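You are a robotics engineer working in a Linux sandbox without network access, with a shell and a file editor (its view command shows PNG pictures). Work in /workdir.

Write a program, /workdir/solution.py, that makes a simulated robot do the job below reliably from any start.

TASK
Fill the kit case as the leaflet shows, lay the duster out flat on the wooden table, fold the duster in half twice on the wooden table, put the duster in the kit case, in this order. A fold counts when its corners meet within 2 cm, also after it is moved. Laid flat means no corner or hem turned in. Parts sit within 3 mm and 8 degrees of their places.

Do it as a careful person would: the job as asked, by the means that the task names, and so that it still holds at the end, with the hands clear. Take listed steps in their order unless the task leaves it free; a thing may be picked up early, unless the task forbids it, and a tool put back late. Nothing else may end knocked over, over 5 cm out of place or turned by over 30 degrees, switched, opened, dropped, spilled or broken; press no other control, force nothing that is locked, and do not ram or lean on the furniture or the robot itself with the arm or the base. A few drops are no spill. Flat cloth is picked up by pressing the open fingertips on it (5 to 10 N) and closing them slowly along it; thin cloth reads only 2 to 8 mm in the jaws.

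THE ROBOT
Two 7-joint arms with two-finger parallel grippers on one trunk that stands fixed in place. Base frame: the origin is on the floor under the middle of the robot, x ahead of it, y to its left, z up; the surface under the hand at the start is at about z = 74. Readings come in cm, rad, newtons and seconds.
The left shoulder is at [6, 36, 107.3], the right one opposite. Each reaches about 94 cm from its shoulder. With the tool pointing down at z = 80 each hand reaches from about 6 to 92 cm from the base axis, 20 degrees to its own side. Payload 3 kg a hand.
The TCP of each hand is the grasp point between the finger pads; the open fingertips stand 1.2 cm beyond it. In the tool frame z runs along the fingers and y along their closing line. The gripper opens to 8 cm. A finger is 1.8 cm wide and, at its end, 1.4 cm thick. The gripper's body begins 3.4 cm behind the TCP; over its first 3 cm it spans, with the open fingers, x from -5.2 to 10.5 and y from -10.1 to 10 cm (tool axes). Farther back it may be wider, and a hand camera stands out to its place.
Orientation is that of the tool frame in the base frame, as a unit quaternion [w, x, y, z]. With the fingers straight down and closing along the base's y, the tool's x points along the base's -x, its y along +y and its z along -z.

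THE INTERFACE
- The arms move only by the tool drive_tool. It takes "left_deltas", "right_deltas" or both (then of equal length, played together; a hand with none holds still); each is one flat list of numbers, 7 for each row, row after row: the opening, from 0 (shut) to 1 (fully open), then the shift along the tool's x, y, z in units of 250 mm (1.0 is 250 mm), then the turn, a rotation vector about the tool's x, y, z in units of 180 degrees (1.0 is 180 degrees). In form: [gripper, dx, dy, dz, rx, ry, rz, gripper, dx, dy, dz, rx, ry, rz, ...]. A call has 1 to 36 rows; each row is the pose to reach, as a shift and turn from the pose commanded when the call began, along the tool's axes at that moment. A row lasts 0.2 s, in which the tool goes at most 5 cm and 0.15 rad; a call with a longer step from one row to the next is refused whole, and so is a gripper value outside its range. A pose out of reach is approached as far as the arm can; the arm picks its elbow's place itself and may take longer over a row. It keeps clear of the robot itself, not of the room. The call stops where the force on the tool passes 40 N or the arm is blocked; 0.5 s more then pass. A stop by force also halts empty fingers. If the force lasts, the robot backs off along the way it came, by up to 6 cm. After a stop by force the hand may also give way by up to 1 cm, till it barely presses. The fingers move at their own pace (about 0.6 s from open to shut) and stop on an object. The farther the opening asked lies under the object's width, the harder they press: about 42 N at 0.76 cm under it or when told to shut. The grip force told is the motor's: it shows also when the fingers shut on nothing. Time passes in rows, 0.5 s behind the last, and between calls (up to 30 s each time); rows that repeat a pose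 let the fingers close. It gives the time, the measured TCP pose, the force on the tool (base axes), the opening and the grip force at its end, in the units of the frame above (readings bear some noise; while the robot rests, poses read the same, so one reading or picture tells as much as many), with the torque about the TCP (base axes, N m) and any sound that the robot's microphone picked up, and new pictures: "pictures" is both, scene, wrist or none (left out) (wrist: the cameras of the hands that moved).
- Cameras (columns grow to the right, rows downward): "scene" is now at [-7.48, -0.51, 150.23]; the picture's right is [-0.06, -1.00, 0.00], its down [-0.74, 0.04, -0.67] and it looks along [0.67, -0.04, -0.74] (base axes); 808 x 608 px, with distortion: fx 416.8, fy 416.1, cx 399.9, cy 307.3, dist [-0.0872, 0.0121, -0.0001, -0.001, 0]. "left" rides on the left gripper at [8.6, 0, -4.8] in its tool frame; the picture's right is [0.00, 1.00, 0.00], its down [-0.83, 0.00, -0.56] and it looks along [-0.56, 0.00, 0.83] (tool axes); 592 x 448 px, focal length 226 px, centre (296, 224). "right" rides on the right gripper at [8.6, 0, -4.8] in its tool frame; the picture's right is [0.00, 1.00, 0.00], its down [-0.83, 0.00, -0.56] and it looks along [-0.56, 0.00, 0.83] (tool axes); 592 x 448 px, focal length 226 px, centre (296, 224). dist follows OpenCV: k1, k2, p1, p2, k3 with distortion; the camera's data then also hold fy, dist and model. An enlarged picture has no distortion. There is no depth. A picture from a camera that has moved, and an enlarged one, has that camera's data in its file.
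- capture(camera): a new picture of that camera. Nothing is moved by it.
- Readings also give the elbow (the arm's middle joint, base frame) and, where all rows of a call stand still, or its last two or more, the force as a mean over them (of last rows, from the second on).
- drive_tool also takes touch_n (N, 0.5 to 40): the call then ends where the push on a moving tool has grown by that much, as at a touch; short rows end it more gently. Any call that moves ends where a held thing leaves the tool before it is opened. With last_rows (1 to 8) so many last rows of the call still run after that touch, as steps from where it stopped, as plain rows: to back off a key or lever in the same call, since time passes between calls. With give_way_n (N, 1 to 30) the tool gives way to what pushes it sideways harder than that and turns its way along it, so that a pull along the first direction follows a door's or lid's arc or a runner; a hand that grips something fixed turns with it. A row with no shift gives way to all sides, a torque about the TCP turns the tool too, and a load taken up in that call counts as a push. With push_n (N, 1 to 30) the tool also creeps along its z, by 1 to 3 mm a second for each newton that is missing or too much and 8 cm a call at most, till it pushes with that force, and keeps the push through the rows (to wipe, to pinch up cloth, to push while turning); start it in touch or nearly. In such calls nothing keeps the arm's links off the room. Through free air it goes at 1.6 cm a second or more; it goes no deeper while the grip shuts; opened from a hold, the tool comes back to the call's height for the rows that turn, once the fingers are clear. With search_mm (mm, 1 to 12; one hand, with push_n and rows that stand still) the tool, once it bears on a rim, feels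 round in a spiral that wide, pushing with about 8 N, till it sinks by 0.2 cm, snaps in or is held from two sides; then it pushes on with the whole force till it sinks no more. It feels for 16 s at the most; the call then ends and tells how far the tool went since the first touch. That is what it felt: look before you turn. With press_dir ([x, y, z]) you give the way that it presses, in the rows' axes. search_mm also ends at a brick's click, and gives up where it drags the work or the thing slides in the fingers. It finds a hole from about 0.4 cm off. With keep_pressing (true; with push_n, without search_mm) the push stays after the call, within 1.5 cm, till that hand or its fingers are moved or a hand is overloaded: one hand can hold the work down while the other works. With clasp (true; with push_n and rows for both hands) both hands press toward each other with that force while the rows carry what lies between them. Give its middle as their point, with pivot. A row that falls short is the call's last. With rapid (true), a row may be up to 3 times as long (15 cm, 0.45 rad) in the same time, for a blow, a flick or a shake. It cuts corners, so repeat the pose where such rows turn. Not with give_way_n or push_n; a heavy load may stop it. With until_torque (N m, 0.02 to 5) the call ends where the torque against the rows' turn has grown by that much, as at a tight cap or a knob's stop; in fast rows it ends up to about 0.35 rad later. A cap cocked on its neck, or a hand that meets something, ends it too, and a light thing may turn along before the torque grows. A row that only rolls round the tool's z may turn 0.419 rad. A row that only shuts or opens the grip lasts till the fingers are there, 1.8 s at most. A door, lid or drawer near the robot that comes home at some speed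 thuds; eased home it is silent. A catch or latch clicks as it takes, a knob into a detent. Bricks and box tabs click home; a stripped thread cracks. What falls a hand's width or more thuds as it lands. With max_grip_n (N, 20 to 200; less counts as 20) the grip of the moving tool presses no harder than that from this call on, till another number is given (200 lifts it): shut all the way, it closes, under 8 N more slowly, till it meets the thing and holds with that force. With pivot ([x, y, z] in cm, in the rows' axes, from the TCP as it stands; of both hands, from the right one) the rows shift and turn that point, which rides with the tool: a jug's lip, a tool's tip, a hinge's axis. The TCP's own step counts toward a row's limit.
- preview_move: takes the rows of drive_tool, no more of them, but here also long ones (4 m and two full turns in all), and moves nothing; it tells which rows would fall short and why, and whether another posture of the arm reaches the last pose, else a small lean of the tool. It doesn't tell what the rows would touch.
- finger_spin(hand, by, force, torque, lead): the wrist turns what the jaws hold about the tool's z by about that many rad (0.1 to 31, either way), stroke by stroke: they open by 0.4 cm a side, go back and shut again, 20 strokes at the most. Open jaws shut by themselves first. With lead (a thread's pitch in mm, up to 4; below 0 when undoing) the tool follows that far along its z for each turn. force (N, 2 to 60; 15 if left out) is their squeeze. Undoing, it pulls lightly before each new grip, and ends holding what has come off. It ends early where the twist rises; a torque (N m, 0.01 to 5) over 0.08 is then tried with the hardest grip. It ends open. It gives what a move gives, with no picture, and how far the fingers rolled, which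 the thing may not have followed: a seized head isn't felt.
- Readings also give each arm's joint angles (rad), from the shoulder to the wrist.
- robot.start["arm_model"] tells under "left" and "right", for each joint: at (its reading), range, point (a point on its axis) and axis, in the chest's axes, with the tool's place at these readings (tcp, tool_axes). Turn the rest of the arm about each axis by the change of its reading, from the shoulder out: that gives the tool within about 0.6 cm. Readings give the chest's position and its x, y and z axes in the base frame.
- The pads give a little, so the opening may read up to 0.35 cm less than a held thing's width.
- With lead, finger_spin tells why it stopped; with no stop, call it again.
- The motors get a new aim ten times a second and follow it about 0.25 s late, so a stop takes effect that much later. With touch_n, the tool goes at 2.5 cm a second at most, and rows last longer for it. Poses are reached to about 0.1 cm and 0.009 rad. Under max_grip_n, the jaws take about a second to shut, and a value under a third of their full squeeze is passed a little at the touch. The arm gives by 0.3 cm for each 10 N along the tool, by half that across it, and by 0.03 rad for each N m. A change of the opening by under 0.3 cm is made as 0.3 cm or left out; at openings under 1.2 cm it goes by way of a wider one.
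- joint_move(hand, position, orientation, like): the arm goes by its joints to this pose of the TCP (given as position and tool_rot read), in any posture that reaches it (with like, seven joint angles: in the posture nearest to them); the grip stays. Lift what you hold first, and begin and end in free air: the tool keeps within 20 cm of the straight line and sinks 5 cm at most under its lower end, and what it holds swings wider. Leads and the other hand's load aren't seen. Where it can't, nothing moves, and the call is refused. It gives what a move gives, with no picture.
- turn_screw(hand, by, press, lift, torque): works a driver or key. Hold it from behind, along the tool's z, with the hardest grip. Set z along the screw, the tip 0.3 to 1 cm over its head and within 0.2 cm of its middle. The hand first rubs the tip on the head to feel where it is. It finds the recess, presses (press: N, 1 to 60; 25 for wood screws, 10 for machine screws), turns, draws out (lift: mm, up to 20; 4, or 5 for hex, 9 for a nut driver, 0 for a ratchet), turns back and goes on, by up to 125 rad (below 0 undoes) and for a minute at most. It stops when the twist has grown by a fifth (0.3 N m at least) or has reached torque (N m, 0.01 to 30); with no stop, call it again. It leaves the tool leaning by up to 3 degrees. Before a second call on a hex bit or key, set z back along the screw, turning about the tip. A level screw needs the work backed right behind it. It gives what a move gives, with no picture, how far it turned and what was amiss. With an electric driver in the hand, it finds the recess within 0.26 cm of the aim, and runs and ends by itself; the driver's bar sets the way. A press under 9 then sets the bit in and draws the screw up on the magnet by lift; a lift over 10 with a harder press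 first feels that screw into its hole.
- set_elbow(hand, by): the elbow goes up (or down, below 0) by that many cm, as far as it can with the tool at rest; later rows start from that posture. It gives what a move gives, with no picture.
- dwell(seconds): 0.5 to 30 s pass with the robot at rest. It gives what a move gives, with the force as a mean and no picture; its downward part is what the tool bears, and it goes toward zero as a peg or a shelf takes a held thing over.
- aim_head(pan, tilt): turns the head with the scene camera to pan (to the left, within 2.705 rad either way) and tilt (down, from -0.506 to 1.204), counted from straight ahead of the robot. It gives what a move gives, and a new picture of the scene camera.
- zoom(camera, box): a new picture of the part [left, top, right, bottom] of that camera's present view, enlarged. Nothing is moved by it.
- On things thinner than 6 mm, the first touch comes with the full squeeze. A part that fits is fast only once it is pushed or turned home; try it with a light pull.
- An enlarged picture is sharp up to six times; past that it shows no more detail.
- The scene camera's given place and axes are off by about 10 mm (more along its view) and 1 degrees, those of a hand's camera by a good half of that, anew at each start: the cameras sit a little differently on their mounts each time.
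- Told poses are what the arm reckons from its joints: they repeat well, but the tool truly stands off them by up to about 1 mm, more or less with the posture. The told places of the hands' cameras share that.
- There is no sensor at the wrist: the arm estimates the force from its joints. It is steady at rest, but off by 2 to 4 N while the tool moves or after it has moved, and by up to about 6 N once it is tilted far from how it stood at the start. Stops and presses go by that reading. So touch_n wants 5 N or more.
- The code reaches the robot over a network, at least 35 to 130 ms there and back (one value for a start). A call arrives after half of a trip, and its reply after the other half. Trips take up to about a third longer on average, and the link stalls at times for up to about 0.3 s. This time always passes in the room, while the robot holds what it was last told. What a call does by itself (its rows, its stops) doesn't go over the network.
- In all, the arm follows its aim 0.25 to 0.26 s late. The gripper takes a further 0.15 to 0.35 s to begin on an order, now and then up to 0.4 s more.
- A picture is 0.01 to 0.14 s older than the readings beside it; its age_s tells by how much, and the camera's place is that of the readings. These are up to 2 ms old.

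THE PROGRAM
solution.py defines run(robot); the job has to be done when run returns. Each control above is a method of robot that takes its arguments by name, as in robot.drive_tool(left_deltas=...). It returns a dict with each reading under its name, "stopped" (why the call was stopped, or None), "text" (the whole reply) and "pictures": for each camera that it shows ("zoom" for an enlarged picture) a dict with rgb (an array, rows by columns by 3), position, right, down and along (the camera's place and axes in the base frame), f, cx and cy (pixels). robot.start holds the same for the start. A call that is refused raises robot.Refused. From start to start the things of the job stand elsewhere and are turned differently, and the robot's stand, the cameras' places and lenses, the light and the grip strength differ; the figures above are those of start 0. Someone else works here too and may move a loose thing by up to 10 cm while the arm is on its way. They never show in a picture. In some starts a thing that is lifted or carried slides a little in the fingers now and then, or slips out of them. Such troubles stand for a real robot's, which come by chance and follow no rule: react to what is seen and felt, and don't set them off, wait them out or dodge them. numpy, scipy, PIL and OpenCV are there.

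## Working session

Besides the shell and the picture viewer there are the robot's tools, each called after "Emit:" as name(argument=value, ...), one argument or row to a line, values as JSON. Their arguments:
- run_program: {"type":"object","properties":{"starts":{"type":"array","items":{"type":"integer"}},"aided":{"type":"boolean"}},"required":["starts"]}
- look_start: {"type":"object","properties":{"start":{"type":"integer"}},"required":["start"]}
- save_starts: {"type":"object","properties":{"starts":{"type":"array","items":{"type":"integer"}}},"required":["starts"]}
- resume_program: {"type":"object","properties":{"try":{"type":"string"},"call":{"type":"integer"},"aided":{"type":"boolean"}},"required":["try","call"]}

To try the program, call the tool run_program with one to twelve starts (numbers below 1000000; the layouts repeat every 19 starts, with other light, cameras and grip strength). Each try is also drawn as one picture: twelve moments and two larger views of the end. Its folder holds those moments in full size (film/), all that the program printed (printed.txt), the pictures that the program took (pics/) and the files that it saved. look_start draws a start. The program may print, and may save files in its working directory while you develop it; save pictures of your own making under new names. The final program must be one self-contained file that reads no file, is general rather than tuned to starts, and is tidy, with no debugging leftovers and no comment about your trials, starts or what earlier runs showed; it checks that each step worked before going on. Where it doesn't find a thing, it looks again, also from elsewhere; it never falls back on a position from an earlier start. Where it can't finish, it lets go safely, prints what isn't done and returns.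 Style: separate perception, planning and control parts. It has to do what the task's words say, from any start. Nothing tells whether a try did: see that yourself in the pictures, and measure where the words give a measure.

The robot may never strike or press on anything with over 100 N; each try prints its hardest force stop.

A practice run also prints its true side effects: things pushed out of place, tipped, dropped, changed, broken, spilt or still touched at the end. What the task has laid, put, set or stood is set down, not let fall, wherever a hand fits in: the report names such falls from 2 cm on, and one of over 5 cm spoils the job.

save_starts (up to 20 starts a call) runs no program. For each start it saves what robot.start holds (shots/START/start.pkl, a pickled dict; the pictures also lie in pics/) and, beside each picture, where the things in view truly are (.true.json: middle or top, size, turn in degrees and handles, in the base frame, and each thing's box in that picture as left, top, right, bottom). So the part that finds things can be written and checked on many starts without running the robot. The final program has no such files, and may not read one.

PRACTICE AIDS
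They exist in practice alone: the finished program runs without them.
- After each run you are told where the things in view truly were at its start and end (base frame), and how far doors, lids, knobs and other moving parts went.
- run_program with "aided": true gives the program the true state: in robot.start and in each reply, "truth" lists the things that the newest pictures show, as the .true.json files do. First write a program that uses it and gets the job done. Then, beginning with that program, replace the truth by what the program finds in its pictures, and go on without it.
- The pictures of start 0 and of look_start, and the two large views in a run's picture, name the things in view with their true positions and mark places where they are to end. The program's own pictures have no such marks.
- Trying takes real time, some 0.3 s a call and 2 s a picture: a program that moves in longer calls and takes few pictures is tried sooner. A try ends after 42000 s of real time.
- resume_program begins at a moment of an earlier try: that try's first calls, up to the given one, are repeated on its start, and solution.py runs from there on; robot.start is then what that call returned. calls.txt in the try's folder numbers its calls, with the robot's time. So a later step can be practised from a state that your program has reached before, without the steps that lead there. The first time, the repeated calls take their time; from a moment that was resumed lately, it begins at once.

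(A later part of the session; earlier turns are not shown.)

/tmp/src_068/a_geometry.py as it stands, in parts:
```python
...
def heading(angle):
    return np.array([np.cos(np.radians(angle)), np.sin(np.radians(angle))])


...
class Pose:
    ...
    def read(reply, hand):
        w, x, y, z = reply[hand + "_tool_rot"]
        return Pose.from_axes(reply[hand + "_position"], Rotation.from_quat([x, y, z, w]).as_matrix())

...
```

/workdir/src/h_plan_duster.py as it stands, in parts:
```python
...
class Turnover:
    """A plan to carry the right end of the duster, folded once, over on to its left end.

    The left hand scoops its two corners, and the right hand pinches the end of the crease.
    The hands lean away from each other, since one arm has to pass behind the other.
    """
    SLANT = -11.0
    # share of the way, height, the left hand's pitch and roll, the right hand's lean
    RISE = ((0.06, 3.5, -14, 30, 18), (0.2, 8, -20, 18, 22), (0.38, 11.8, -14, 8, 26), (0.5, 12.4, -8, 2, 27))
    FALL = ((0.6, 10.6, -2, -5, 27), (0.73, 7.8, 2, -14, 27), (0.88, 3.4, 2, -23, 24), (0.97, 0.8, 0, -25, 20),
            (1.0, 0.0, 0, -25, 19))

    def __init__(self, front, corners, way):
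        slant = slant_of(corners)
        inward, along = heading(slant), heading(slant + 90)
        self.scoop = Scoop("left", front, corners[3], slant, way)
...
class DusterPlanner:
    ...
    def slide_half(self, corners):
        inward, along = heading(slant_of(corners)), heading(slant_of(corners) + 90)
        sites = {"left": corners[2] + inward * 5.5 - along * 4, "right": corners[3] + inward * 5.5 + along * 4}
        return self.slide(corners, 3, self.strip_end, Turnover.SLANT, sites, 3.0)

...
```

```bash
cd /workdir; cat src/g_room.py src/e_sheet.py dev/spy.py dev/lab.py dev/setups.py | cut -c1-220
```

```text
# =====================================================================================
# Planning
# =====================================================================================
# A step is a dict that gives a pose for one hand or for both.

SHOULDER = {hand: np.array([6.0, 36.0 * SIDE[hand], 107.3]) for hand in HANDS}
WRIST_MIDDLE = {"left": -50.0, "right": 45.0}    # the middle of each wrist's range of yaw
FULL_OPENING = 8.0
SILL_DEPTH, SILL_HEIGHTS = 2.8, (99.4, 103.6)


def cheapest(choices):
    """The things of (cost, thing) pairs, the cheapest first."""
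    return [thing for _, thing in sorted(choices, key=lambda choice: choice[0])]


def box_points(low, high, spacing=1.2):
    """Points all over the faces of a box."""
    ticks = [np.linspace(a, b, int(np.ceil((b - a) / spacing)) + 1) for a, b in zip(low, high)]
    points = np.stack(np.meshgrid(*ticks), -1).reshape(-1, 3)
    return points[np.any((points == low) | (points == high), axis=1)]


HAND_BODY = np.vstack([
    box_points((-2.3, -10.2, -5.0), (2.3, 10.2, -3.4)),
    box_points((-3.2, -10.2, -10.2), (3.2, 10.2, -5.0)),
    box_points((-2.6, -10.2, -15.0), (2.6, 10.2, -10.2), 2.4),
    box_points((-5.2, -2.0, -8.6), (-2.0, 2.0, -4.4)),
    box_points((3.0, -1.7, -7.6), (11.0, 1.7, -3.4)),
    [[5 * np.cos(a), 5 * np.sin(a), z] for a in np.arange(0, 6.2, 0.4) for z in range(-26, -10, 3)]])
FINGER = np.vstack([box_points((-0.9, 0.0, -1.0), (0.9, 1.4, FINGERTIP), 0.5),
                    box_points((-1.05, 0.6, -3.4), (1.05, 2.5, -1.0), 0.6)])


def finger_points(opening):
    finger = FINGER + [0, opening / 2, 0]
    return np.vstack([finger, finger * [1, -1, 1]])


def resting(pose, opening, z):
    """The pose, raised or lowered so that the fingers reach down to z."""
    return pose.shifted(UP * (z - pose.place(finger_points(opening))[:, 2].min()))


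def wrist_turn(hand, pose):
    """The pose's yaw, counted from the middle of the wrist's range."""
    return wrap(pose.yaw - bearing(pose.position - SHOULDER[hand]) - WRIST_MIDDLE[hand])


def unwound(hand, pose):
    """The same pose, its yaw told as the wrist reaches it."""
    middle = bearing(pose.position - SHOULDER[hand]) + WRIST_MIDDLE[hand]
    return Pose(pose.position, middle + wrist_turn(hand, pose), *pose.angles[1:])


def arm_stretch(hand, pose):
    """The distance from the shoulder to the wrist: 20 with the arm folded, 72 with it straight."""
    x, y, z = (pose.place([0, 0, -20.7]) - SHOULDER[hand]) @ pose.axes
    return float(np.hypot(np.hypot(x, y) - 8.8, z))


def arm_joints(hand, pose):
    """The places of the elbow when it is up, of the wrist, and of the top of the hand."""
    shoulder, top = SHOULDER[hand], pose.place([0, 0, -20.7])
    inward = (shoulder - top) @ pose.axes
    wrist = top + pose.axes[:, :2] @ unit(inward[:2]) * 8.8
    way, length = unit(wrist - shoulder), min(dist(wrist, shoulder), 71.9)
    along = (32.7 ** 2 - 39.3 ** 2 + length ** 2) / (2 * length)
    elbow = shoulder + way * along + unit(UP - way * way[2]) * np.sqrt(max(32.7 ** 2 - along ** 2, 0))
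    return elbow, wrist, top


def wrist_bend(hand, pose):
    """The angle between the forearm and the fingers. Under 14 the wrist locks, and the arm moves roughly."""
    elbow, wrist, top = arm_joints(hand, pose)
    outward, fingers = at(unit((top - SHOULDER[hand])[:2]), 0), pose.axes[:, 2]
    steeper = np.subtract(*(bearing([-way[2], way @ outward]) for way in (wrist - elbow, fingers))) - 12.1
    return float(np.hypot(max(steeper, 0), np.degrees(np.arcsin(fingers @ np.cross(UP, outward)))))


def strain(hand, pose):
    """How awkward a pose is for the arm: 0 when it is easy, a few when it is barely possible."""
    return ((wrist_turn(hand, pose) / 140) ** 4 + max(arm_stretch(hand, pose) - 66, 0) / 3
            + max(19 - wrist_bend(hand, pose), 0) / 6)


def reaches(hand, pose):
    return 23 < arm_stretch(hand, pose) < 70.5 and abs(wrist_turn(hand, pose)) < 152


def pulled_into_reach(hand, pose):
    """The pose, shifted toward the shoulder as far as the arm needs."""
    back = at(unit((SHOULDER[hand] - pose.position)[:2]), 0)
    while arm_stretch(hand, pose) > 69 and dist(pose.position[:2], SHOULDER[hand][:2]) > 40:
        pose = pose.shifted(back)
    return pose


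def leaned_into_reach(hand, pose):
    """The pose, leaning toward the shoulder or away from it as little as the arm needs."""
    axis, rated = np.cross(UP, SHOULDER[hand] - pose.position), []
    for lean in sorted(range(-36, 37, 2), key=abs):
        leaned = pose.turned(axis, lean)
        beyond = max(abs(arm_stretch(hand, leaned) - 46.75) - 22.25, 0)
        if not beyond and wrist_bend(hand, leaned) > 15 and lean < 12:
            return leaned
        rated.append((beyond, leaned))
    return cheapest(rated)[0]


def interpolated(start, steps, length, turn):
    """Steps from `start` on that are at most `length` cm and `turn` degrees apart."""
    fine = []
    for step in steps:
        legs = {hand: (unwound(hand, start[hand]), unwound(hand, step.get(hand, start[hand])))
                for hand in start}
        count = 1 + int(max(max(dist(a.position, b.position) / length,
                                (0.3 * np.abs(a.angles - b.angles).sum()
                                 + 0.7 * dist(a.angles, b.angles)) / turn) for a, b in legs.values()))
        fine += [{hand: a.toward(b, (k + 1) / count) for hand, (a, b) in legs.items()}
                 for k in range(count)]
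        start = fine[-1]
    return fine


class Solid:
    """A convex obstacle, given by points on its faces and their outward normals."""

    def __init__(self, faces):
        self.normals = np.array([unit(normal) for _, normal in faces])
        self.offsets = np.array([point @ unit(normal) for point, normal in faces])

    @staticmethod
    def box(middle, half, axes):
        return Solid([(middle + sign * axes[:, k] * half[k], sign * axes[:, k])
                      for k in range(3) for sign in (-1, 1)])

    def distance(self, points):
        return float((points @ self.normals.T - self.offsets).max(1).min())


class Post:
    """An upright cylinder as an obstacle."""

    def __init__(self, place, radius, top):
        self.place, self.radius, self.top = np.array(place[:2], float), radius, top

    def distance(self, points):
        out = np.linalg.norm(points[:, :2] - self.place, axis=1) - self.radius
        return float(np.maximum(out, points[:, 2] - self.top).min())


def fixtures(table):
    """The leaflet, and the wall with its window sill that runs along the table's right edge."""
    right, left = (at(end, TABLE_Z) for end in table.leaflet)
    along = unit(left - right)
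    back = np.cross(along, UP)
    face = -back * np.cos(np.radians(LEAFLET_LEAN)) + UP * np.sin(np.radians(LEAFLET_LEAN))
    leaflet = Solid([(right, face), (right, -along), (left, along),
                     (right + back * LEAFLET_DEPTH, back), (right + UP * LEAFLET_HEIGHT, UP)])
    wall = Solid([(np.array([0, table.right, 0]), [0, 1, 0])])
    sill = Solid([(np.array([0, table.right + SILL_DEPTH, 0]), [0, 1, 0]),
                  (UP * SILL_HEIGHTS[0], -UP), (UP * SILL_HEIGHTS[1], UP)])
    return [leaflet, wall, sill]


def case_solids(case):
    """The case's three free walls and its rack."""
    (x, y), rim = CASE_HALF - 0.2, RIM_Z - TABLE_Z
    boxes = [((-x, 0), (0.3, y, rim)), ((0, y), (x, 0.3, rim)), ((0, -y), (x, 0.3, rim)),
             ((RACK_LOW + RACK_HIGH) / 2, (*(RACK_HIGH - RACK_LOW) / 2 + 0.4, RACK_Z - TABLE_Z))]
    return [Solid.box(case.place(middle, TABLE_Z), half, about(UP, case.yaw)) for middle, half in boxes]


def clearance(obstacles, pose, opening):
    """How near a hand comes to the obstacles, or its body to the table."""
    body = pose.place(HAND_BODY)
    points = np.vstack([body, pose.place(finger_points(opening))])
    return min([body[:, 2].min() - TABLE_Z] + [obstacle.distance(points) for obstacle in obstacles])


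def arm_line(hand, pose):
    """Points along the forearm and the wrist."""
    elbow, wrist, top = arm_joints(hand, pose)
    return np.vstack([np.linspace(elbow, wrist, 12), np.linspace(wrist, top, 3),
                      pose.place([[0, 0, z] for z in (-25, -15)])])


def arms_gap(step, spare=0.0):
    """The room left between the two hands, and between the arms with so much to spare."""
    lines = [arm_line(hand, step[hand]) for hand in HANDS]
    left, right = (step[hand].place(HAND_BODY[::3]) for hand in HANDS)
    return float(min(spatial.distance.cdist(*lines).min() - 13 - spare,
                     spatial.distance.cdist(left, right).min() - 0.5,
                     spatial.distance.cdist(left, lines[1]).min() - 7 - spare,
                     spatial.distance.cdist(right, lines[0]).min() - 7 - spare))


def is_free(obstacles, step, opening=0.0):
    """Whether the hands reach a step, clear of the room and of each other."""
    return (all(reaches(hand, pose) and clearance(obstacles, pose, opening) > 0.5
                for hand, pose in step.items()) and (len(step) < 2 or arms_gap(step) > 1.0))


DUSTER_SIDE = 33.3
OUTLINE_STEP = 0.25


class Tip:
    """A convex corner of the duster's outline; `crisp` if two hems lie flat and meet in it."""

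    def __init__(self, index, place, angle, inward, runs=(0.0, 0.0), crisp=False):
        self.index, self.place, self.angle, self.inward = index, place, angle, inward
        self.runs, self.crisp = runs, crisp

    def shifted(self, shift):
        return Tip(self.index, self.place + shift, self.angle, self.inward)


class Sheet:
    """The duster's outline as it is seen from above."""

    def __init__(self, plan, threshold):
        self.low, self.cell = plan.low, plan.cell
        blue = cv2.GaussianBlur(blueness(plan.rgb), (0, 0), 1) * plan.seen
        mask = ndimage.binary_opening(blue > threshold, iterations=2)
        mask = ndimage.binary_fill_holes(largest_patch(mask, blue > 0.33))
        self.area = mask.sum() * self.cell ** 2
        self.found = self.area > 60
        if not self.found:
            return
        self.cut = not ndimage.binary_erosion(plan.seen, iterations=3)[mask].all()
        self.middle = plan.places[mask].mean(0)
        self.inside = self.cell * np.where(mask, ndimage.distance_transform_edt(mask) - 0.5,
                                           0.5 - ndimage.distance_transform_edt(~mask))
        self.outline = self.trace(mask)
        self.tips = self.find_tips()

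    def trace(self, mask):
        """Evenly spaced points round the mask, counter-clockwise."""
        contours = cv2.findContours(np.uint8(mask), cv2.RETR_EXTERNAL, cv2.CHAIN_APPROX_NONE)[0]
        ring = self.low + self.cell * max(contours, key=len)[:, 0, ::-1]
        if cv2.contourArea(np.float32(ring), True) < 0:
            ring = ring[::-1]
        ring = ndimage.uniform_filter1d(ring, 3, axis=0, mode="wrap")
        way = np.r_[0, np.cumsum(np.linalg.norm(np.diff(ring, axis=0), axis=1))]
        steps = np.arange(0, way[-1], OUTLINE_STEP)
        return np.stack([np.interp(steps, way, ring[:, k]) for k in (0, 1)], 1)

    def depth(self, points):
        """How far points lie inside the outline."""
        cells = (np.asarray(points, float)[..., :2] - self.low) / self.cell
        return ndimage.map_coordinates(self.inside, np.moveaxis(np.atleast_2d(cells), -1, 0),
                                       order=1, cval=-9.0)

    def stretch(self, first, count):
        return self.outline[(first + np.sign(count) * np.arange(abs(count) + 1)) % len(self.outline)]

    @staticmethod
    def bulge(line):
        """How far a stretch of the outline strays from its chord."""
        return float(np.abs((line - line[0]) @ perp(unit(line[-1] - line[0]))).max())

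    def straight_run(self, index, way):
        count = 8
        while count < 150 and self.bulge(self.stretch(index, way * (count + 4))) < 0.8:
            count += 4
        return count * OUTLINE_STEP

    def find_tips(self, span=12):
        ahead, behind = (np.roll(self.outline, k, 0) - self.outline for k in (-span, span))
        angles = np.degrees(np.arctan2(behind[:, 1], behind[:, 0])
                            - np.arctan2(ahead[:, 1], ahead[:, 0])) % 360
        sharpest = ndimage.minimum_filter1d(angles, 2 * span + 1, mode="wrap")
        return [Tip(i, self.outline[i], angles[i], heading(bearing(ahead[i]) + angles[i] / 2),
                    (self.straight_run(i, -1), self.straight_run(i, 1)), self.is_crisp(i))
                for i in np.flatnonzero((angles == sharpest) & (angles < 140))]

    def flanks(self, index):
        """The outline on either side of a point: its distances along two normals, the normals, and their apex."""
        sides = [self.stretch(index + 4 * way, 28 * way) for way in (-1, 1)]
        normals = [perp(unit(side[-6:].mean(0) - side[:6].mean(0))) for side in sides]
        across = [side @ normal for side, normal in zip(sides, normals)]
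        return across, normals, np.linalg.lstsq(normals, np.mean(across, axis=1), rcond=None)[0]

    def is_crisp(self, index):
        across, normals, apex = self.flanks(index)
        return (max(np.abs(values - values.mean()).max() for values in across) < 0.19
                and abs(normals[0] @ normals[1]) < 0.3 and dist(apex, self.outline[index]) < 0.55)

    def corner_near(self, point):
        """Where the straight sides meet that make the tip next to a point."""
        return self.flanks(self.tip_near(point).index)[2]

    def tip_near(self, point):
        return min(self.tips, key=lambda tip: dist(tip.place, point[:2]))

    def tip_at(self, index):
        """Any point of the outline, treated as a tip."""
        index %= len(self.outline)
        along = unit(self.stretch(index, 8)[-1] - self.stretch(index, -8)[-1])
        return Tip(index, self.outline[index], 180.0, perp(along))

    def quadrilateral(self):
        """The corners of the four straight lines that most of the outline follows.

        They run counter-clockwise from the far right one.
        """
        box = cv2.boxPoints(cv2.minAreaRect(np.float32(self.outline)))
        angles = wrap(bearing(box[1] - box[0]), 90) + np.array([0.0, 90, 180, 270])
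        offsets = (self.outline @ heading(angles)).max(0)
        for _ in range(3):
            side = (self.outline @ heading(angles) - offsets).argmax(1)
            fit = optimize.least_squares(
                lambda q: np.r_[(self.outline * heading(q[4:][side]).T).sum(1) - q[side],
                                (q[4:] - angles) / 20],
                [*offsets, *angles], loss="soft_l1", f_scale=0.2).x
            offsets, angles = fit[:4], fit[4:]
        return np.array([np.linalg.solve(heading(angles[[k - 1, k]]).T, offsets[[k - 1, k]])
                         for k in range(4)])

    def sides(self):
        corners = self.quadrilateral()
        return np.linalg.norm(corners - np.roll(corners, 1, 0), axis=1)

    def bluntness(self):
        """How far the outline keeps away from a corner of its four sides, at its worst."""
        return float(-self.depth(self.quadrilateral()).min())

    def shortfall(self):
        """How far the outline falls short of the duster's full spread, at its worst."""
        corners = self.quadrilateral()
        rim = np.linspace(corners, np.roll(corners, 1, 0), 20).reshape(-1, 2)
        return float(max(-self.depth(rim).min(), (DUSTER_SIDE - self.sides().min()) * 0.6))

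    def is_half(self):
        """Whether the outline is that of the duster neatly folded once, along the table's edge."""
        return bool(np.abs(self.sides() - [16.5, DUSTER_SIDE] * 2).max() < 1.5 and 525 < self.area < 580)

    def is_quarter(self):
        """Whether the outline is that of the duster neatly folded twice."""
        return bool(np.abs(self.sides() - 16.5).max() < 1.4 and 255 < self.area < 296)


# ---------------------------------------------------------------- development harness
import pickle, os, traceback
LOG = open('log.txt', 'a')
def log(*a):
    print(*a, file=LOG); LOG.flush()
np.set_printoptions(precision=2, suppress=True, linewidth=220)
TRUTH = {}
class Spy:
    def __init__(s, robot):
        s.robot = robot; s.start = robot.start; s.Refused = robot.Refused; s.n = 0; s.time = 0; s.note(robot.start)
    def note(s, rep):
        for t in rep.get('truth') or []:
            TRUTH[t['name'] + ('_top' if 'top' in t else '')] = t
    def __getattr__(s, name):
        def call(**k):
            try: rep = getattr(s.robot, name)(**k)
            except s.Refused as e: log('   REFUSED', name, str(e)[:200]); raise
            s.n += 1; s.note(rep); s.time = rep.get('time', s.time)
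            if name == 'preview_move' and 'fall short' in rep['text']: log('   PREVIEW', rep['text'][:260].replace('\n', ' '))
            if name == 'drive_tool':
                H = [h for h in HANDS if h + '_deltas' in k]
                opt = {a: b for a, b in k.items() if not a.endswith('_deltas') and a != 'pictures'}
                extra = [l for l in rep['text'].split('\n') if 'short' in l or 'heard' in l or 'sound' in l or 'search' in l or 'first touch' in l]
                log(f"   #{s.n} t={rep['time']} r{len(k[H[0] + '_deltas']) // 7}", opt or '', ' | '.join(
                    f"{h[0]} {np.array(rep[h + '_position'])} a={Pose.read(rep, h).angles.round().astype(int)} F={np.array(rep[h + '_ft_force']).round().astype(int)} w={rep[h + '_gripper_width']} e={aside(rep, h)}" for h
                    ('STOP ' + rep['stopped'][8:110]) if rep['stopped'] else '', *[e[:200] for e in extra])
            elif name in ('set_elbow', 'joint_move'): log(f"   #{s.n} t={rep['time']} {name}", k['hand'], aside(rep, k['hand']), rep['stopped'] or '')
            return rep
        return call
def aside(rep, h):
    n = perp(unit((Pose.read(rep, h).place([0, 0, -20.7]) - SHOULDER[h])[:2])); return round(float((rep[h + '_elbow'] - SHOULDER[h])[:2] @ n))

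COUNT = [0]
def show_sheet(work, sheet, plan, tag):
    t = TRUTH.get('duster'); COUNT[0] += 1
    im = np.clip(plan.rgb[..., ::-1], 0, 255).astype(np.uint8)[::-1, ::-1].copy()
    def px(p): return (int(im.shape[1] - 1 - (p[1] - plan.low[1]) / plan.cell), int(im.shape[0] - 1 - (p[0] - plan.low[0]) / plan.cell))
    if sheet.found:
        for tip in sheet.tips: cv2.circle(im, px(tip.place), 4, (0, 255, 0) if tip.crisp else (0, 255, 255), -1)
    if t:
        for k, p in enumerate(t['own_corners']):
            cv2.circle(im, px(p), 4, (0, 0, 255), 1); cv2.putText(im, str(k), px(p), 0, .5, (0, 0, 255), 1)
    c = px((work.table.front + 21, sheet.middle[1] if sheet.found else work.planner.lane)); R = int(26 / plan.cell)
    work.shown = (im, px, c, R, f'top_{COUNT[0]:02d}_{tag}.jpg'); mark(work)
    log('LOOK', COUNT[0], tag, 't', work.arms.readings['time'], 'call', work.arms.robot.n, 'area', round(sheet.area), 'short', sheet.found and round(sheet.shortfall(), 1), t and (t['own_corners'], t['lies_open'], t['top_
def mark(work, *poses):
    im, px, c, R, name = work.shown
    for p in poses: cv2.line(im, px(p.place([0, -2, 0])), px(p.place([0, 2, 0])), (0, 255, 0), 2)
    cv2.imwrite(name, cv2.getRectSubPix(im, (2 * R, 2 * R), (float(c[0]), float(c[1]))))
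def keep(name, thing):
    pickle.dump(thing, open(name + '.pkl', 'wb'))
def raw(p): return dict(rgb=np.clip(p.rgb, 0, 255).astype(np.uint8), position=p.position, axes=p.axes, f=p.f, centre=p.centre)
class Lab:
    """Helpers for experiments resumed from an earlier run."""
    def __init__(s, robot, table, case, mount=None):
        s.robot = Spy(robot); s.n = 0
        s.place = Workplace(s.robot); s.arms = s.place.arms
        s.place.case = Case(*case); s.place.table = T = Table.__new__(Table); vars(T).update(table); T.leaflet = np.array(T.leaflet)
        s.work = DusterWork(s.place); s.planner = s.work.planner
        if mount: s.place.eyes.mount = {h: np.array(m) for h, m in mount.items()}
    def truth(s, tag):
        s.robot.capture(camera='scene'); t = TRUTH['duster']; log(tag, 'call', s.robot.n, t['own_corners'], mismatch().max(), t['top_z'], [s.arms.width(h) for h in HANDS]); return np.array(t['own_corners'])
    def corners(s):
        """far right, far left, near left, near right"""
        s.robot.capture(camera='scene'); c = np.array(TRUTH['duster']['own_corners'])[:, :2]; m = c.mean(0)
        return np.array(sorted(c, key=lambda p: (bearing(p - m) + 90) % 360))
    def save(s, rgb, tag):
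        s.n += 1; cv2.imwrite(f'top_{s.n:02d}_{tag}.jpg', cv2.resize(np.ascontiguousarray(rgb[..., ::-1]), (400, 300), interpolation=cv2.INTER_AREA))
    def snap(s, h, tag, box=(186, 200, 406, 366)):
        s.save(s.robot.zoom(camera=h, box=list(box))['pictures']['zoom']['rgb'], tag)
    def scene(s, point, tag, half=18, cam='scene'):
        pic = Picture.read(s.robot.capture(camera=cam)['pictures'][cam]); c = pic.project(point); r = half * pic.f / dist(pic.position, point)
        box = [int(v) for v in (max(c[0] - r * 1.33, 0), max(c[1] - r, 0), min(c[0] + r * 1.33, pic.size[0]), min(c[1] + r, pic.size[1]))]
        s.snap(cam, tag, box)
    def top(s, tag, xy, h='left', spots=()):
        a = s.arms; a.rise(HANDS, 88); o = HANDS[1 - HANDS.index(h)]
        s.place.go({o: Pose((40, SIDE[o] * 35, 108)), h: Pose((xy[0] - 2, xy[1], 106), 0, 25)}, opening=8)
        pic = Picture.read(s.robot.capture(camera=h)['pictures'][h])
        plan = Plan(pic, (xy[0] - 16.5, xy[1] - 22), (xy[0] + 16.5, xy[1] + 22), 74.3, .11)
        im = np.uint8(np.clip(plan.rgb, 0, 255))[::-1, ::-1].copy()
        for p in TRUTH['duster']['own_corners']: cv2.circle(im, (int(im.shape[1] - 1 - (p[1] - plan.low[1]) / .11), int(im.shape[0] - 1 - (p[0] - plan.low[0]) / .11)), 3, (255, 0, 0), 1)
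        s.save(im, tag); log('TOP', tag, TRUTH['duster']['own_corners'], mismatch(), TRUTH['duster']['top_z'])
        for p in spots:
            c = pic.project(at(p, 74.5)); s.snap(h, tag + 'z', [int(v) for v in (c[0] - 48, c[1] - 36, c[0] + 48, c[1] + 36)])
        return Sheet(plan, 0.2)
def mismatch():
    c = np.array(TRUTH['duster']['own_corners'])
    return np.array([[dist(a, b) for b in c] for a in c])[np.triu_indices(4, 1)].round(1)
START6 = (dict(front=40.0, back=109.9, right=-58.3, left=55.4, leaflet=[[82.2, -31.9], [83.2, 10.1]]), (60.0, -29.0, 0.0))
def run(robot):
    lab = Lab(robot, *SETUP)
    try: experiment(lab, lab.arms)
    except Exception: log(traceback.format_exc()); print('crashed')
def next_variant(variants):
    try:
        n = int(open('/workdir/dev/counter').read()); open('/workdir/dev/counter', 'w').write(str(n + 1))
    except Exception as e:
        log('no counter', e); n = int.from_bytes(os.urandom(2), 'big')
    v = variants[n % len(variants)]; log('VARIANT', n, v); return v
SETUPS = {3: ({'front': 40.0, 'back': 109.9, 'left': 55.4, 'right': -58.45, 'leaflet': [[77.44, -18.44], [86.18, 22.65]]}, [59.93, -29.0, -0.32], {'left': [0.04672, 0.77828, 0.54155, 0.00987, 0.00328, -0.00229], 'right':
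```

```bash
cd /workdir; cat dev/t_cl4.py; echo ------; cat dev/t_cl3.py; echo -----; sed -n 286,299p src/h_plan_duster.py; ls dev
```

```text
import glob, pickle
for f in sorted(glob.glob('/workdir/src/*.py')): exec(open(f).read())
for F, end in ((25, -15.6), (25, -20), (30, -10.6), (30, -19), (35, -15.6)):
  for slant in (-11, -16, -21):
    v = heading(slant); u = perp(v); C = np.array([F - 2.8, end])
    t = Turnover(F, np.array([C + v * 16.6, C + v * 16.6 + u * 33.3, C + u * 33.3, C]), 58); steps = t.rise() + t.fall(); go = [s['left'] for s, _ in t.letting_go('left')]
    print(F, end, slant, 'gap', round(min(map(arms_gap, steps))), 'bend', [round(wrist_bend('left', s['left'])) for s in steps[3:]], 'str', [round(arm_stretch('left', p)) for p in [s['left'] for s in steps[3:]] + [go[4], go[-1]]], 'turn', round(wrist_turn('left', go[4])), 'pinch', round(arm_stretch('right', t.pinch.pose)), round(wrist_bend('right', t.pinch.pose)), 'gap0', round(arms_gap({'left': t.scoop.closing()[-1][0]['left'], 'right': t.pinch.pose})))
------
import glob, pickle
for f in sorted(glob.glob('/workdir/src/*.py')): exec(open(f).read())
np.set_printoptions(precision=1, suppress=True, linewidth=200)
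seen = {}
for f in sorted(glob.glob('runs/06[5-8]_*/look01.pkl')):
    D = pickle.load(open(f, 'rb'))
    if 'case' in D: seen[int(f.split('start')[1].split('/')[0]) % 19] = (D['table'], D['case'])
exec(open('dev/setups.py').read())
for k, v in SETUPS.items(): seen.setdefault(k, v[:2])
for k, (table, case) in sorted(seen.items()):
    T = Table.__new__(Table); vars(T).update(table); T.leaflet = np.array(T.leaflet); P = DusterPlanner(T, Case(*case)); F = T.front
    sq = np.array([[F + 35.5, P.lane - 16.6], [F + 35.5, P.lane + 16.6], [F + 2.2, P.lane + 16.6], [F + 2.2, P.lane - 16.6]])
    f1 = P.first_fold(sq, 0)
    if not f1: print(k, F, 'NO FOLD 1'); continue
    c = f1.centre; strip = c + np.array([[8.3, -16.6], [8.3, 16.6], [-8.3, 16.6], [-8.3, -16.6]])
    sl = P.slide_half(strip); v = heading(-11); u = perp(v); C = np.array([F - 2.8, P.strip_end])
    corners = np.array([C + v * 16.6, C + v * 16.6 + u * 33.3, C + u * 33.3, C]); plans = P.turnovers(corners)
    if not plans: print(k, F, 'NO TURNOVER'); continue
    t = plans[0]; steps = t.rise() + t.fall(); go = [s for h in HANDS for s, _ in t.letting_go(h)]
    square = np.array([C + v * 16.6 + u * 16.6, corners[1], corners[2], C + u * 16.6]); s2 = P.slide_quarter(square)
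    y = np.clip(square[2, 1], P.case_side + 20, P.strip_end + 26); sc = P.scoops(np.array([[F + 13.8, y - 16.6], [F + 13.8, y], [F - 2.8, y], [F - 2.8, y - 16.6]]))[0]
    print(k, 'F', round(F), 'side', round(P.case_side, 1), 'c', c - [F, 0], 'end', round(P.strip_end, 1), 'slide', bool(sl), round(slant_of(corners), 1), 'scoop str', round(arm_stretch('left', t.scoop.way_in()[1]['left'])), 'gap', round(min(map(arms_gap, steps))), 'bend', round(min(wrist_bend(h, p) for s in steps for h, p in s.items())),
          'str', [round(f(arm_stretch(h, p) for s in steps + go for h, p in s.items()), 1) for f in (min, max)], 'lean', round(steps[-1]['right'].angles[1]), 'clear', round(min(clearance(P.obstacles, p, 3) for s in steps + go for p in s.values()), 1), 'slide2', s2 and s2[1]['left'][:2], 'str', round(arm_stretch('right', sc.way_in()[1]['right'])))
-----
    def __init__(self, table, case):
        self.table, self.case = table, case
        self.obstacles = fixtures(table) + case_solids(case) + [
            Solid.box(case.place([ROW_X, 0], TABLE_Z), [3.0, 10.0, 10.0], about(UP, case.yaw))]
        self.case_side = case.place([CASE_HALF, CASE_HALF * [-1, 1]])[:, 1].max()
        self.lane = max(self.case_side + 20, 0.0)
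        self.strip_end = max(self.case_side + 7.5, table.front / 5 - 25)   # the y for a second fold's start
        self.peeling = False         # whether only the top one of the duster's layers is to be taken
        self.refused = []            # (hand, pose) of pinches that the arms couldn't get to

    def allows(self, pinches):
        """Whether the hands fit at these pinches, with their fingertips on the table."""
        step = poses_of(pinches)
        if any(hand in step and dist(step[hand].position, pose.position) < 2
base.py
brief.py
build.sh
c1.py
c10.py
c11.py
c12.py
c13.py
c14.py
c15.py
c16.py
c17.py
c18.py
c19.py
c2.py
c20.py
c21.py
c22.py
c23.py
c24.py
c25.py
c26.py
c3.py
c4.py
c5.py
c6.py
c7.py
c8.py
c9.py
cam.py
cl.py
counter
crop.py
d1.py
d2.py
d3.py
d4.py
d4lab.py
d5.py
d6.py
e1.py
e2.py
e3.py
e4.py
e5.py
e6.py
f1.py
f2.py
f3.py
find_held.py
g1.py
k1.py
k2.py
k3.py
kit.py
kitdata.py
lab.py
last.sh
layouts.pkl
mont.py
mounts.pkl
p1.py
pairs.py
pick.py
pinchstat.py
r.py
r1.py
r2.py
r3.py
r4.py
r5.py
r6.py
r7.py
rel.sh
resume.py
s1.py
scenes.py
seq.py
setups.py
shots.py
signed.py
spy.py
strip.py
t_bias.py
t_cal.py
t_cl.py
t_cl2.py
t_cl3.py
t_cl4.py
t_clean.py
t_corner.py
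t_f1.py
t_f1b.py
t_f2.py
t_fold1.py
t_fold2.py
t_folds.py
t_hem2.py
t_hemfit.py
t_k1.py
t_k10.py
t_k11.py
t_k12.py
t_k2.py
t_k3.py
t_k4.py
t_k5.py
t_k6.py
t_k7.py
t_k8.py
t_k9.py
t_kit.py
t_land.py
t_layout.py
t_lays.py
t_lie.py
t_none.py
t_off.py
t_p0.py
t_p1.py
t_p2.py
t_pairs.py
t_ph.py
t_plan.py
t_plans.py
t_plat.py
t_prof.py
t_q6.py
t_replay.py
t_samp.py
t_scoop.py
t_sheet.py
t_sill.py
t_smooth.py
t_spread.py
t_sq.py
t_tab2.py
t_tab3.py
t_table.py
t_table0.py
t_tipfit.py
t_tips.py
t_trans.py
t_tray.py
t_tuck.py
t_wall.py
t_why.py
tops.py
work.py
x_cloth.py
```

```bash
cd /workdir; cat src/n_kit.py; cat dev/kit.py dev/k2.py | cut -c1-250
```

```text
class KitWork:
    """Stands the parts in their sockets, in the order of the leaflet's steps."""
    GRIP_FORCE = 25
    FOUND, SURE = 0.4, 0.58          # matches from which a part is looked at closely, and no longer sought

    def __init__(self, place):
        self.place, self.arms, self.eyes, self.table = place, place.arms, place.eyes, place.table
        self.loose, self.seated = {}, []
        self.failed = []             # grasps that didn't bring up their part
        self.grip = None             # the part in the hand and the hand's pose, when it was taken

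    def planner(self, kind=None):
        """A planner for the table as it was last seen; the arm keeps clear of all but the part of this kind."""
        planner = KitPlanner(self.table, self.place.case, list(self.loose.values()), self.seated, self.failed)
        self.arms.obstacles = planner.obstacles(kind)
        return planner

    def empty_sockets(self):
        return [kind.name for kind in KINDS if kind not in self.seated]

    # ---- looking

    def find_parts(self, thorough):
        """Looks from one side after another till the case and the loose parts are found."""
        best = {kind: (None, self.FOUND) for kind in KINDS if kind not in self.seated}
        measured = False
        for picture in self.place.case_views():
            measured = measured or self.place.remeasure_case(picture, self.empty_sockets())
            for kind, lying in itertools.product(best, (False, True)):
                if best[kind][1] < self.SURE or thorough:
                    found = find_part(picture.above_fingers(), kind, self.table, self.place.case, lying)
                    best[kind] = max(best[kind], found, key=lambda pair: pair[1])
            if measured and not thorough and all(match > self.SURE for _, match in best.values()):
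                break
        if not measured:
            raise Unfinished("the kit case can't be found again")
        self.loose = {kind: part for kind, (part, _) in best.items() if part}

    def look_closely(self, expected):
        """The part as an enlarged picture shows it near where it is expected, and its match."""
        return find_near(self.eyes.enlarge("right", self.eyes.look("right"), expected.corners(), 1.5), expected)

    def aim(self, plan):
        """Takes the open hand above the part; returns the plan corrected by a close look, or None."""
        for _ in range(3):
            if not (plan and self.place.hop(climb(self.table, plan.grasp, EXIT)[-1], plan.opening)):
                break
            part, match = self.look_closely(plan.part)
            if match < (self.FOUND if part.tilt < 45 else 0.25):
                break
            self.loose[part.kind] = part
            planner = self.planner(part.kind)
            if planner.allows(plan.corrected(part)):
                return plan.corrected(part)
            plan = planner.transfer(part) if plan.in_socket else planner.best_transfer(
                part, planner.grasps(part), [plan.goal])[1]
        return None

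    # ---- taking and letting go

    def follow(self, poses, **options):
        return self.arms.move(*({"right": pose} for pose in poses), **options)

    def held(self):
        """The part in the hand, where it should be now."""
        part, pose = self.grip
        return part.carried(pose, self.arms.pose("right"))

    def holds(self):
        return self.arms.opening["right"] == 0 and self.arms.width("right") > 1.0

    def withdraw(self):
        return self.follow(climb(self.table, self.arms.pose("right"), EXIT), pace=1.6)

    def take(self, plan):
        """Comes down on the part, grips it and lifts it clear of the others; True if the hand holds it."""
        arms, way = self.arms, climb(self.table, plan.grasp, EXIT)[::-1]
        if self.follow(way, pace=2.0):
            self.follow([plan.grasp], pace=0.5, touch_n=8)
        if dist(arms.pose("right").position, plan.grasp.position) < 1.0:
            arms.jaws(["right"], 0.0, max_grip_n=self.GRIP_FORCE)
            if abs(arms.width("right") - plan.width) < 0.5:
                self.grip = plan.part.gripped(arms.pose("right")), arms.pose("right")
                self.withdraw()
                return self.holds()
            arms.jaws(["right"], plan.opening)
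        self.failed.append(plan.grasp)
        self.withdraw()
        return False

    def let_go(self):
        self.arms.jaws(["right"], min(self.arms.width("right") + 0.9, FULL_OPENING))
        self.grip = None
        self.withdraw()

    # ---- putting down

    def hover(self, goal):
        """Brings the held part above its goal; True if it is still in the hand there."""
        return self.place.hop(self.held().bring(self.arms.pose("right"), goal).shifted(UP * 7.1)) and self.holds()

    def lower(self, goal, floor):
        """Lowers the held part toward its goal, from a little above `floor` on by touch."""
        put = self.held().bring(self.arms.pose("right"), goal)
        self.follow([put.shifted(UP * (floor + 2.2 - goal.foot[2]))], pace=1.5)
        self.follow([put.shifted(UP * -0.6)], pace=0.25, touch_n=6)

    def push(self, force, **options):
        now = self.arms.poses(["right"])
        self.arms.send([now] * 6, [{"right": 0.0}] * 6, push_n=force, press_dir=(-UP @ now["right"].axes).tolist(),
                       **options)

    def insert(self, goal):
        """Puts the held part in its socket, and pushes it home; False if it doesn't go in."""
        planner, empty = self.planner(goal.kind), self.empty_sockets()
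        if not self.hover(goal):
            return False
        picture = self.eyes.enlarge("right", self.eyes.look("right"), self.place.case.rack_corners(), 0.8)
        case = refine_case(picture, self.place.case, empty)
        if not case or dist(case.middle, self.place.case.middle) > 0.8:
            return False
        self.place.case = case
        goal = self.planner(goal.kind).seat(goal.kind, bearing(goal.axes[:, 0]) - planner.case.yaw)
        self.lower(goal, RACK_Z)
        if self.held().foot[2] > RACK_Z - 0.2:
            self.push(8, search_mm=4)
        for force in (12, 30):
            if SOCKET_Z + 0.12 < self.held().foot[2] < RACK_Z - 0.2:
                self.push(force)
        if self.held().foot[2] > RACK_Z - 0.7:
            self.withdraw()
            return False
        self.let_go()
        return self.press_home(goal)

    def press_home(self, part):
        """Feels for the top of a part in its socket, and presses on it if it stands proud; True if it is home."""
        arms = self.arms
        home = Pose(part.place([0, 0, part.kind.height + FINGERTIP]), arms.pose("right").yaw)
        if not self.follow([home.shifted(UP * 3.2)], pace=2.0, opening=0.0):
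            return False
        self.follow([home.shifted(UP * -0.5)], pace=0.25, touch_n=6)
        for force in (15, 30):
            if 0.2 < arms.pose("right").position[2] - home.position[2] < 2.0:
                self.push(force)
        proud = arms.pose("right").position[2] - home.position[2]
        self.withdraw()
        return abs(proud) < 0.3

    def set_down(self, goal):
        """Stands the held part on the table."""
        if self.hover(goal):
            self.lower(goal, TABLE_Z)
            self.let_go()

    def set_aside(self):
        """Stands the held part on a spare spot."""
        planner = self.planner(self.held().kind)
        plan = planner.best_transfer(self.held(), [(0.0, self.arms.pose("right"))], planner.spare_goals(self.held()))[1]
        if plan:
            self.set_down(plan.goal)

    # ---- the whole

    def fit(self, kind):
        """Gets one part into its socket."""
        thorough = False
        for _ in range(8):
            self.planner()
            self.find_parts(thorough)
            part, planner = self.loose.get(kind), self.planner()
            plan = self.aim(planner.transfer(part) or planner.make_way_for(part)) if part else None
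            thorough = not plan
            if not (plan and self.take(plan)):
                continue
            if not plan.in_socket:
                self.set_down(plan.goal)
            elif self.insert(plan.goal):
                self.seated.append(kind)
                del self.loose[kind]
                return
            if self.holds():
                self.set_aside()
            if self.holds():
                break
        raise Unfinished(f"the {kind.name} is not in its socket")

    def run(self):
        self.place.make_room_for("right")
        for kind in KINDS:
            self.fit(kind)
NAMES = dict(bottle='contact fluid bottle', tube='swab tube', tin='polish tin', brush='dust brush', cartridge='cleaning cartridge')
SHOTS = []
def told(kind):
    t = TRUTH.get(NAMES[kind.name]); return t and (t['centre'], t['yaw'], t['tilt'])
def off(part):
    t = TRUTH.get(NAMES[part.kind.name]); return t and ((part.middle - t['centre']).round(2).tolist(), t['tilt'], 0 if part.kind.round else round(wrap(bearing(part.axes[:, 0]) - t['yaw'], 180), 1))
def shot(tag, kind, picture, arms, **more):
    SHOTS.append(dict(tag=tag, kind=kind and kind.name, picture=raw(picture), pose=(arms.pose('right').position, arms.pose('right').axes), width=arms.width('right'), truth=copy.deepcopy(TRUTH), call=arms.robot.n, **more))
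class LoggedPlace(Workplace):
    def case_views(s):
        for p in super().case_views(): shot('over', None, p, s.arms); yield p
    def remeasure_case(s, picture, empty):
        ok = super().remeasure_case(picture, empty); t = TRUTH.get('kit case'); log('CASE', ok, s.case.middle, round(s.case.yaw, 1), t and (t['centre'], t['yaw'] + 90)); return ok
    def hop(s, goal, opening=None):
        ok = super().hop(goal, opening)
        if not ok: log('HOPFAIL', goal.position, goal.angles, s.arms.stopped)
        return ok
class LoggedKit(KitWork):
    def find_parts(s, thorough):
        n = len(SHOTS); super().find_parts(thorough); log('PARTS', len(SHOTS) - n, 'views', 't', s.arms.readings['time'], 'call', s.arms.robot.n, {k.name: (p.foot[:2].round(1).tolist(), round(p.tilt), off(p)) for k, p in s.loose.items()})
    def look_closely(s, expected):
        pic = s.eyes.enlarge("right", s.eyes.look("right"), expected.corners(), 1.5); part, match = find_near(pic, expected)
        shot('close', expected.kind, pic, s.arms, expect=(expected.foot, expected.axes)); log('CLOSE', expected.kind.name, round(match, 2), 'moved', (part.foot - expected.foot).round(2), 'err', off(part)); return part, match
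    def aim(s, plan):
        log('PLAN', plan and (plan.part.kind.name, plan.grasp.position.round(1).tolist(), plan.grasp.angles.round().tolist(), plan.part.bring(plan.grasp, plan.goal).angles.round().tolist(), plan.in_socket)); return super().aim(plan)
    def snap(s, tag):
        if not s.grip: return
        h = s.held(); shot(tag, h.kind, s.eyes.look('right'), s.arms, expect=(h.foot, h.axes)); log(tag.upper(), h.kind.name, s.arms.width('right'), off(h))
    def take(s, plan):
        ok = super().take(plan); log('TAKE', ok, plan.part.kind.name, s.arms.width('right'), round(plan.width, 2)); TRUTH and s.snap('lifted'); return ok
    def hover(s, goal):
        ok = super().hover(goal); TRUTH and s.snap('held'); return ok
    def lower(s, goal, floor):
        super().lower(goal, floor); log('DOWN', goal.kind.name, (s.held().foot - goal.foot).round(2), s.arms.force('right'))
    def push(s, force, **o):
        super().push(force, **o); log('PUSH', force, o, s.held().foot.round(2) if s.grip else s.arms.pose('right').position, s.arms.force('right'))
    def insert(s, goal):
        ok = super().insert(goal); log('INSERT', ok, goal.kind.name, s.place.case.socket(goal.kind.name)[:2], told(goal.kind)); return ok
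    def set_aside(s):
        log('ASIDE'); return super().set_aside()
def keep_shots(place):
    keep('shots', dict(shots=SHOTS, table=vars(place.table), case=(*place.case.middle, place.case.yaw), mount=place.eyes.mount))
def run(robot):
    robot = Spy(robot)
    try:
        place = LoggedPlace(robot); place.survey(); log('SURVEY', robot.time); LoggedKit(place).run(); print('done', robot.time)
        for p in place.case_views(): place.remeasure_case(p, []); break
    except Unfinished as e: print('unfinished', e)
    except Exception: log(traceback.format_exc()); print('crashed')
    keep_shots(place)
```

```bash
cd /workdir; python3 - <<'E'
import re
p='src/h_plan_duster.py'; s=open(p).read()
s=s.replace('''    SLANT = -11.0
    # share''','''    # share''')
s=s.replace('''        self.strip_end = max(self.case_side + 7.5, table.front / 5 - 25)   # the y for a second fold's start
''','''        # the y of its right end and its slant, with which the duster, folded once, suits both arms
        self.strip_end, self.strip_slant = max(self.case_side + 7.5, table.front / 5 - 25), -np.clip(46 - table.front, 11, 21)
''')
s=s.replace("self.strip_end, Turnover.SLANT, sites","self.strip_end, self.strip_slant, sites")
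open(p,'w').write(s)
p='dev/t_cl3.py'; s=open(p).read()
s=s.replace("heading(-11)","heading(P.strip_slant)")
open(p,'w').write(s)
E
python3 dev/t_cl3.py; cat dev/c26.py | cut -c1-200 | head -60; cat dev/rel.sh dev/last.sh
```

```text
0 F 35 side -23.2 c [14.  1.] end -15.7 slide True -11.1 scoop str 61 gap 6 bend 16 str [25.2, 61.7] lean -19 clear 1.6 slide2 [-4.7 -5.6] str 56
1 F 35 side -33.1 c [14.  -1.3] end -18.0 slide True -11.0 scoop str 63 gap 6 bend 16 str [26.2, 60.4] lean -19 clear 1.6 slide2 [-4.6 -5.6] str 54
2 F 30 side -28.1 c [14.  -2.3] end -19.0 slide True -15.9 scoop str 63 gap 6 bend 16 str [25.2, 56.1] lean -19 clear 1.6 slide2 [-6.6 -4.6] str 51
3 F 40 side -18.2 c [14.   5.9] end -10.7 slide True -11.0 scoop str 58 gap 5 bend 20 str [28.8, 68.7] lean -19 clear 1.6 slide2 [-4.6 -5.6] str 62
4 F 30 side -28.2 c [14.  -2.3] end -19.0 slide True -15.9 scoop str 63 gap 6 bend 16 str [25.2, 56.1] lean -19 clear 1.6 slide2 [-6.6 -4.6] str 51
5 F 30 side -38.1 c [14.  -2.3] end -19.0 slide True -15.9 scoop str 63 gap 6 bend 16 str [25.2, 56.1] lean -19 clear 1.6 slide2 [-6.6 -4.6] str 51
6 F 40 side -18.2 c [14.  6.] end -10.7 slide True -11.0 scoop str 58 gap 5 bend 20 str [28.8, 68.7] lean -19 clear 1.6 slide2 [-4.6 -5.6] str 62
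7 F 45 side -23.1 c [14.  1.] end -15.6 slide True -11.0 scoop str 65 gap 3 bend 21 str [34.7, 68.9] lean -18 clear 1.6 slide2 [-4.6 -5.6] str 60
8 30.100000000000048 NO TURNOVER
9 F 40 side -23.0 c [14.   1.2] end -15.5 slide True -11.0 scoop str 63 gap 5 bend 19 str [29.8, 65.6] lean -19 clear 1.6 slide2 [-4.6 -5.6] str 58
10 F 35 side -23.2 c [14.   0.9] end -15.7 slide True -11.0 scoop str 61 gap 6 bend 16 str [25.4, 61.9] lean -19 clear 1.6 slide2 [-4.6 -5.6] str 56
11 F 35 side -28.2 c [14.  -1.3] end -18.0 slide True -11.0 scoop str 63 gap 6 bend 16 str [26.2, 60.4] lean -19 clear 1.6 slide2 [-4.6 -5.6] str 54
12 F 30 side -28.0 c [14.  -2.3] end -19.0 slide True -15.9 scoop str 63 gap 6 bend 16 str [25.2, 56.1] lean -19 clear 1.6 slide2 [-6.6 -4.6] str 51
13 F 30 side -37.9 c [14.  -2.3] end -19.0 slide True -15.9 scoop str 63 gap 6 bend 16 str [25.2, 56.1] lean -19 clear 1.6 slide2 [-6.6 -4.6] str 51
15 25.000000000000036 NO TURNOVER
17 F 25 side -33.1 c [14.  -3.3] end -20.0 slide True -21.0 scoop str 63 gap 6 bend 16 str [24.5, 52.2] lean -19 clear 1.6 slide2 [-8.5 -3.4] str 49
SETUP = SETUPS[3]
def experiment(lab, arms):
    work = lab.work; P = lab.planner; F = lab.place.table.front; near, far = 'left', 'right'; arms.opening = dict(left=0.0, right=0.0)
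    H, long = next_variant([(13, 0.0), (12.2, 0.6)])
    order = [1, 0, 3, 2]
    def rel(tag):
        c = lab.truth(tag)[order]; log('   REL', tag, c[0], (c - c[0])[1:].round(1).tolist(), mismatch().max()); return c
    K, D = np.array([43.4, 22.2]), np.array([59.5, 20.5]); v = unit(D - K); u = perp(v); slant = bearing(v)
    a0, b0 = arms.pose(near).place([0, 0, FINGERTIP]), arms.pose(far).place([0, 0, FINGERTIP])
    ends = lambda K, D, u, v: (at(K - u * (3.05 - long) + v * (0.36 - 0.5), 75.7), at(D - u * (4.4 - long) - v * 2.4, 75.9))
    arms.move(*carry_steps(a0, b0, *ends(K, D, u, v), slant, rising(H)), pace=1.6); c = rel('TOP')
    pic = lab.place.eyes.look(near); pic = lab.place.eyes.enlarge(near, pic, np.array([at(K, 74), at(D, 74), at(K - u * 7, 74), at(D - u * 7, 74)]), 3.0)
    lab.save(np.uint8(np.clip(pic.rgb, 0, 255)), 'aim'); sheet = work.sheet_in(pic, 74.3); log('SEEN', apex(sheet, K), sheet.tip_near(K).place, 'true', c[0], c[1]); K, D = sheet.tip_near(K).place, ape
    v = unit(D - K); u = perp(v); slant = bearing(v)
    steps = carry_steps(a0, b0, *ends(K, D, u, v), slant, falling(H))
    log('GAPS', [round(arms_gap(s)) for s in steps], [[round(wrist_bend(h, p)) for h, p in s.items()] for s in steps], [round(arm_stretch(far, s[far])) for s in steps], arms.can_reach(steps))
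    def over(h, length, rise, opening, roll):
        now = arms.pose(h); tip = now.place([0, 0, FINGERTIP]); shares = np.linspace(0, 1, 3 + int(length))[1:]
        P = lambda s, up=0: tip_pose(tip + at(u * length * s, rise * s + up), *now.angles + [0, 0, roll * s])
        arms.send([{h: P(s)} for s in shares], [{h: opening * min(1, s * length / 3)} for s in shares])
        arms.move({h: P(1, 5)}, pace=1.2); rel('OPEN ' + h); lab.snap(h, 'open', (60, 60, 532, 414))
    arms.move(*steps[:-2], pace=1.4); rel('DOWN'); arms.move(*steps[-2:], pace=1.0); rel('LAID'); lab.snap(near, 'laid', (60, 60, 532, 414))
    over(far, 6.0, 0.5, 3.0, -15)
    lab.place.go({far: lab.place.park(far)})
    over(near, 3.5, 1.2, 3.0, 0)
    lab.top('end', (K + D) / 2 - u * 8, 'left', spots=[K])
#!/bin/bash
# REL lines and montage of the newest n runs: rel.sh n cols width
cd /workdir; ds=$(ls -d runs/* | tail -${1:-1}); for d in $ds; do echo $d; grep -vE "^   #| call [0-9]+ \[\[" $d/log.txt | cut -c1-200; grep -E "STOP|short" $d/log.txt | cut -c1-260 | head -5; done; python3 dev/mont.py v/a.png ${2:-6} ${3:-260} $(for d in $ds; do ls $d/top_*.jpg; done)
#!/bin/bash
# montage and log of the newest run: last.sh cols width
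cd /workdir; d=$(ls -d runs/* | tail -1); echo $d; grep -vE "^   #" $d/log.txt | cut -c1-230; grep -E "STOP|short" $d/log.txt | cut -c1-260 | head; python3 dev/mont.py v/a.png ${1:-4} ${2:-300} $d/top_*.jpg
```

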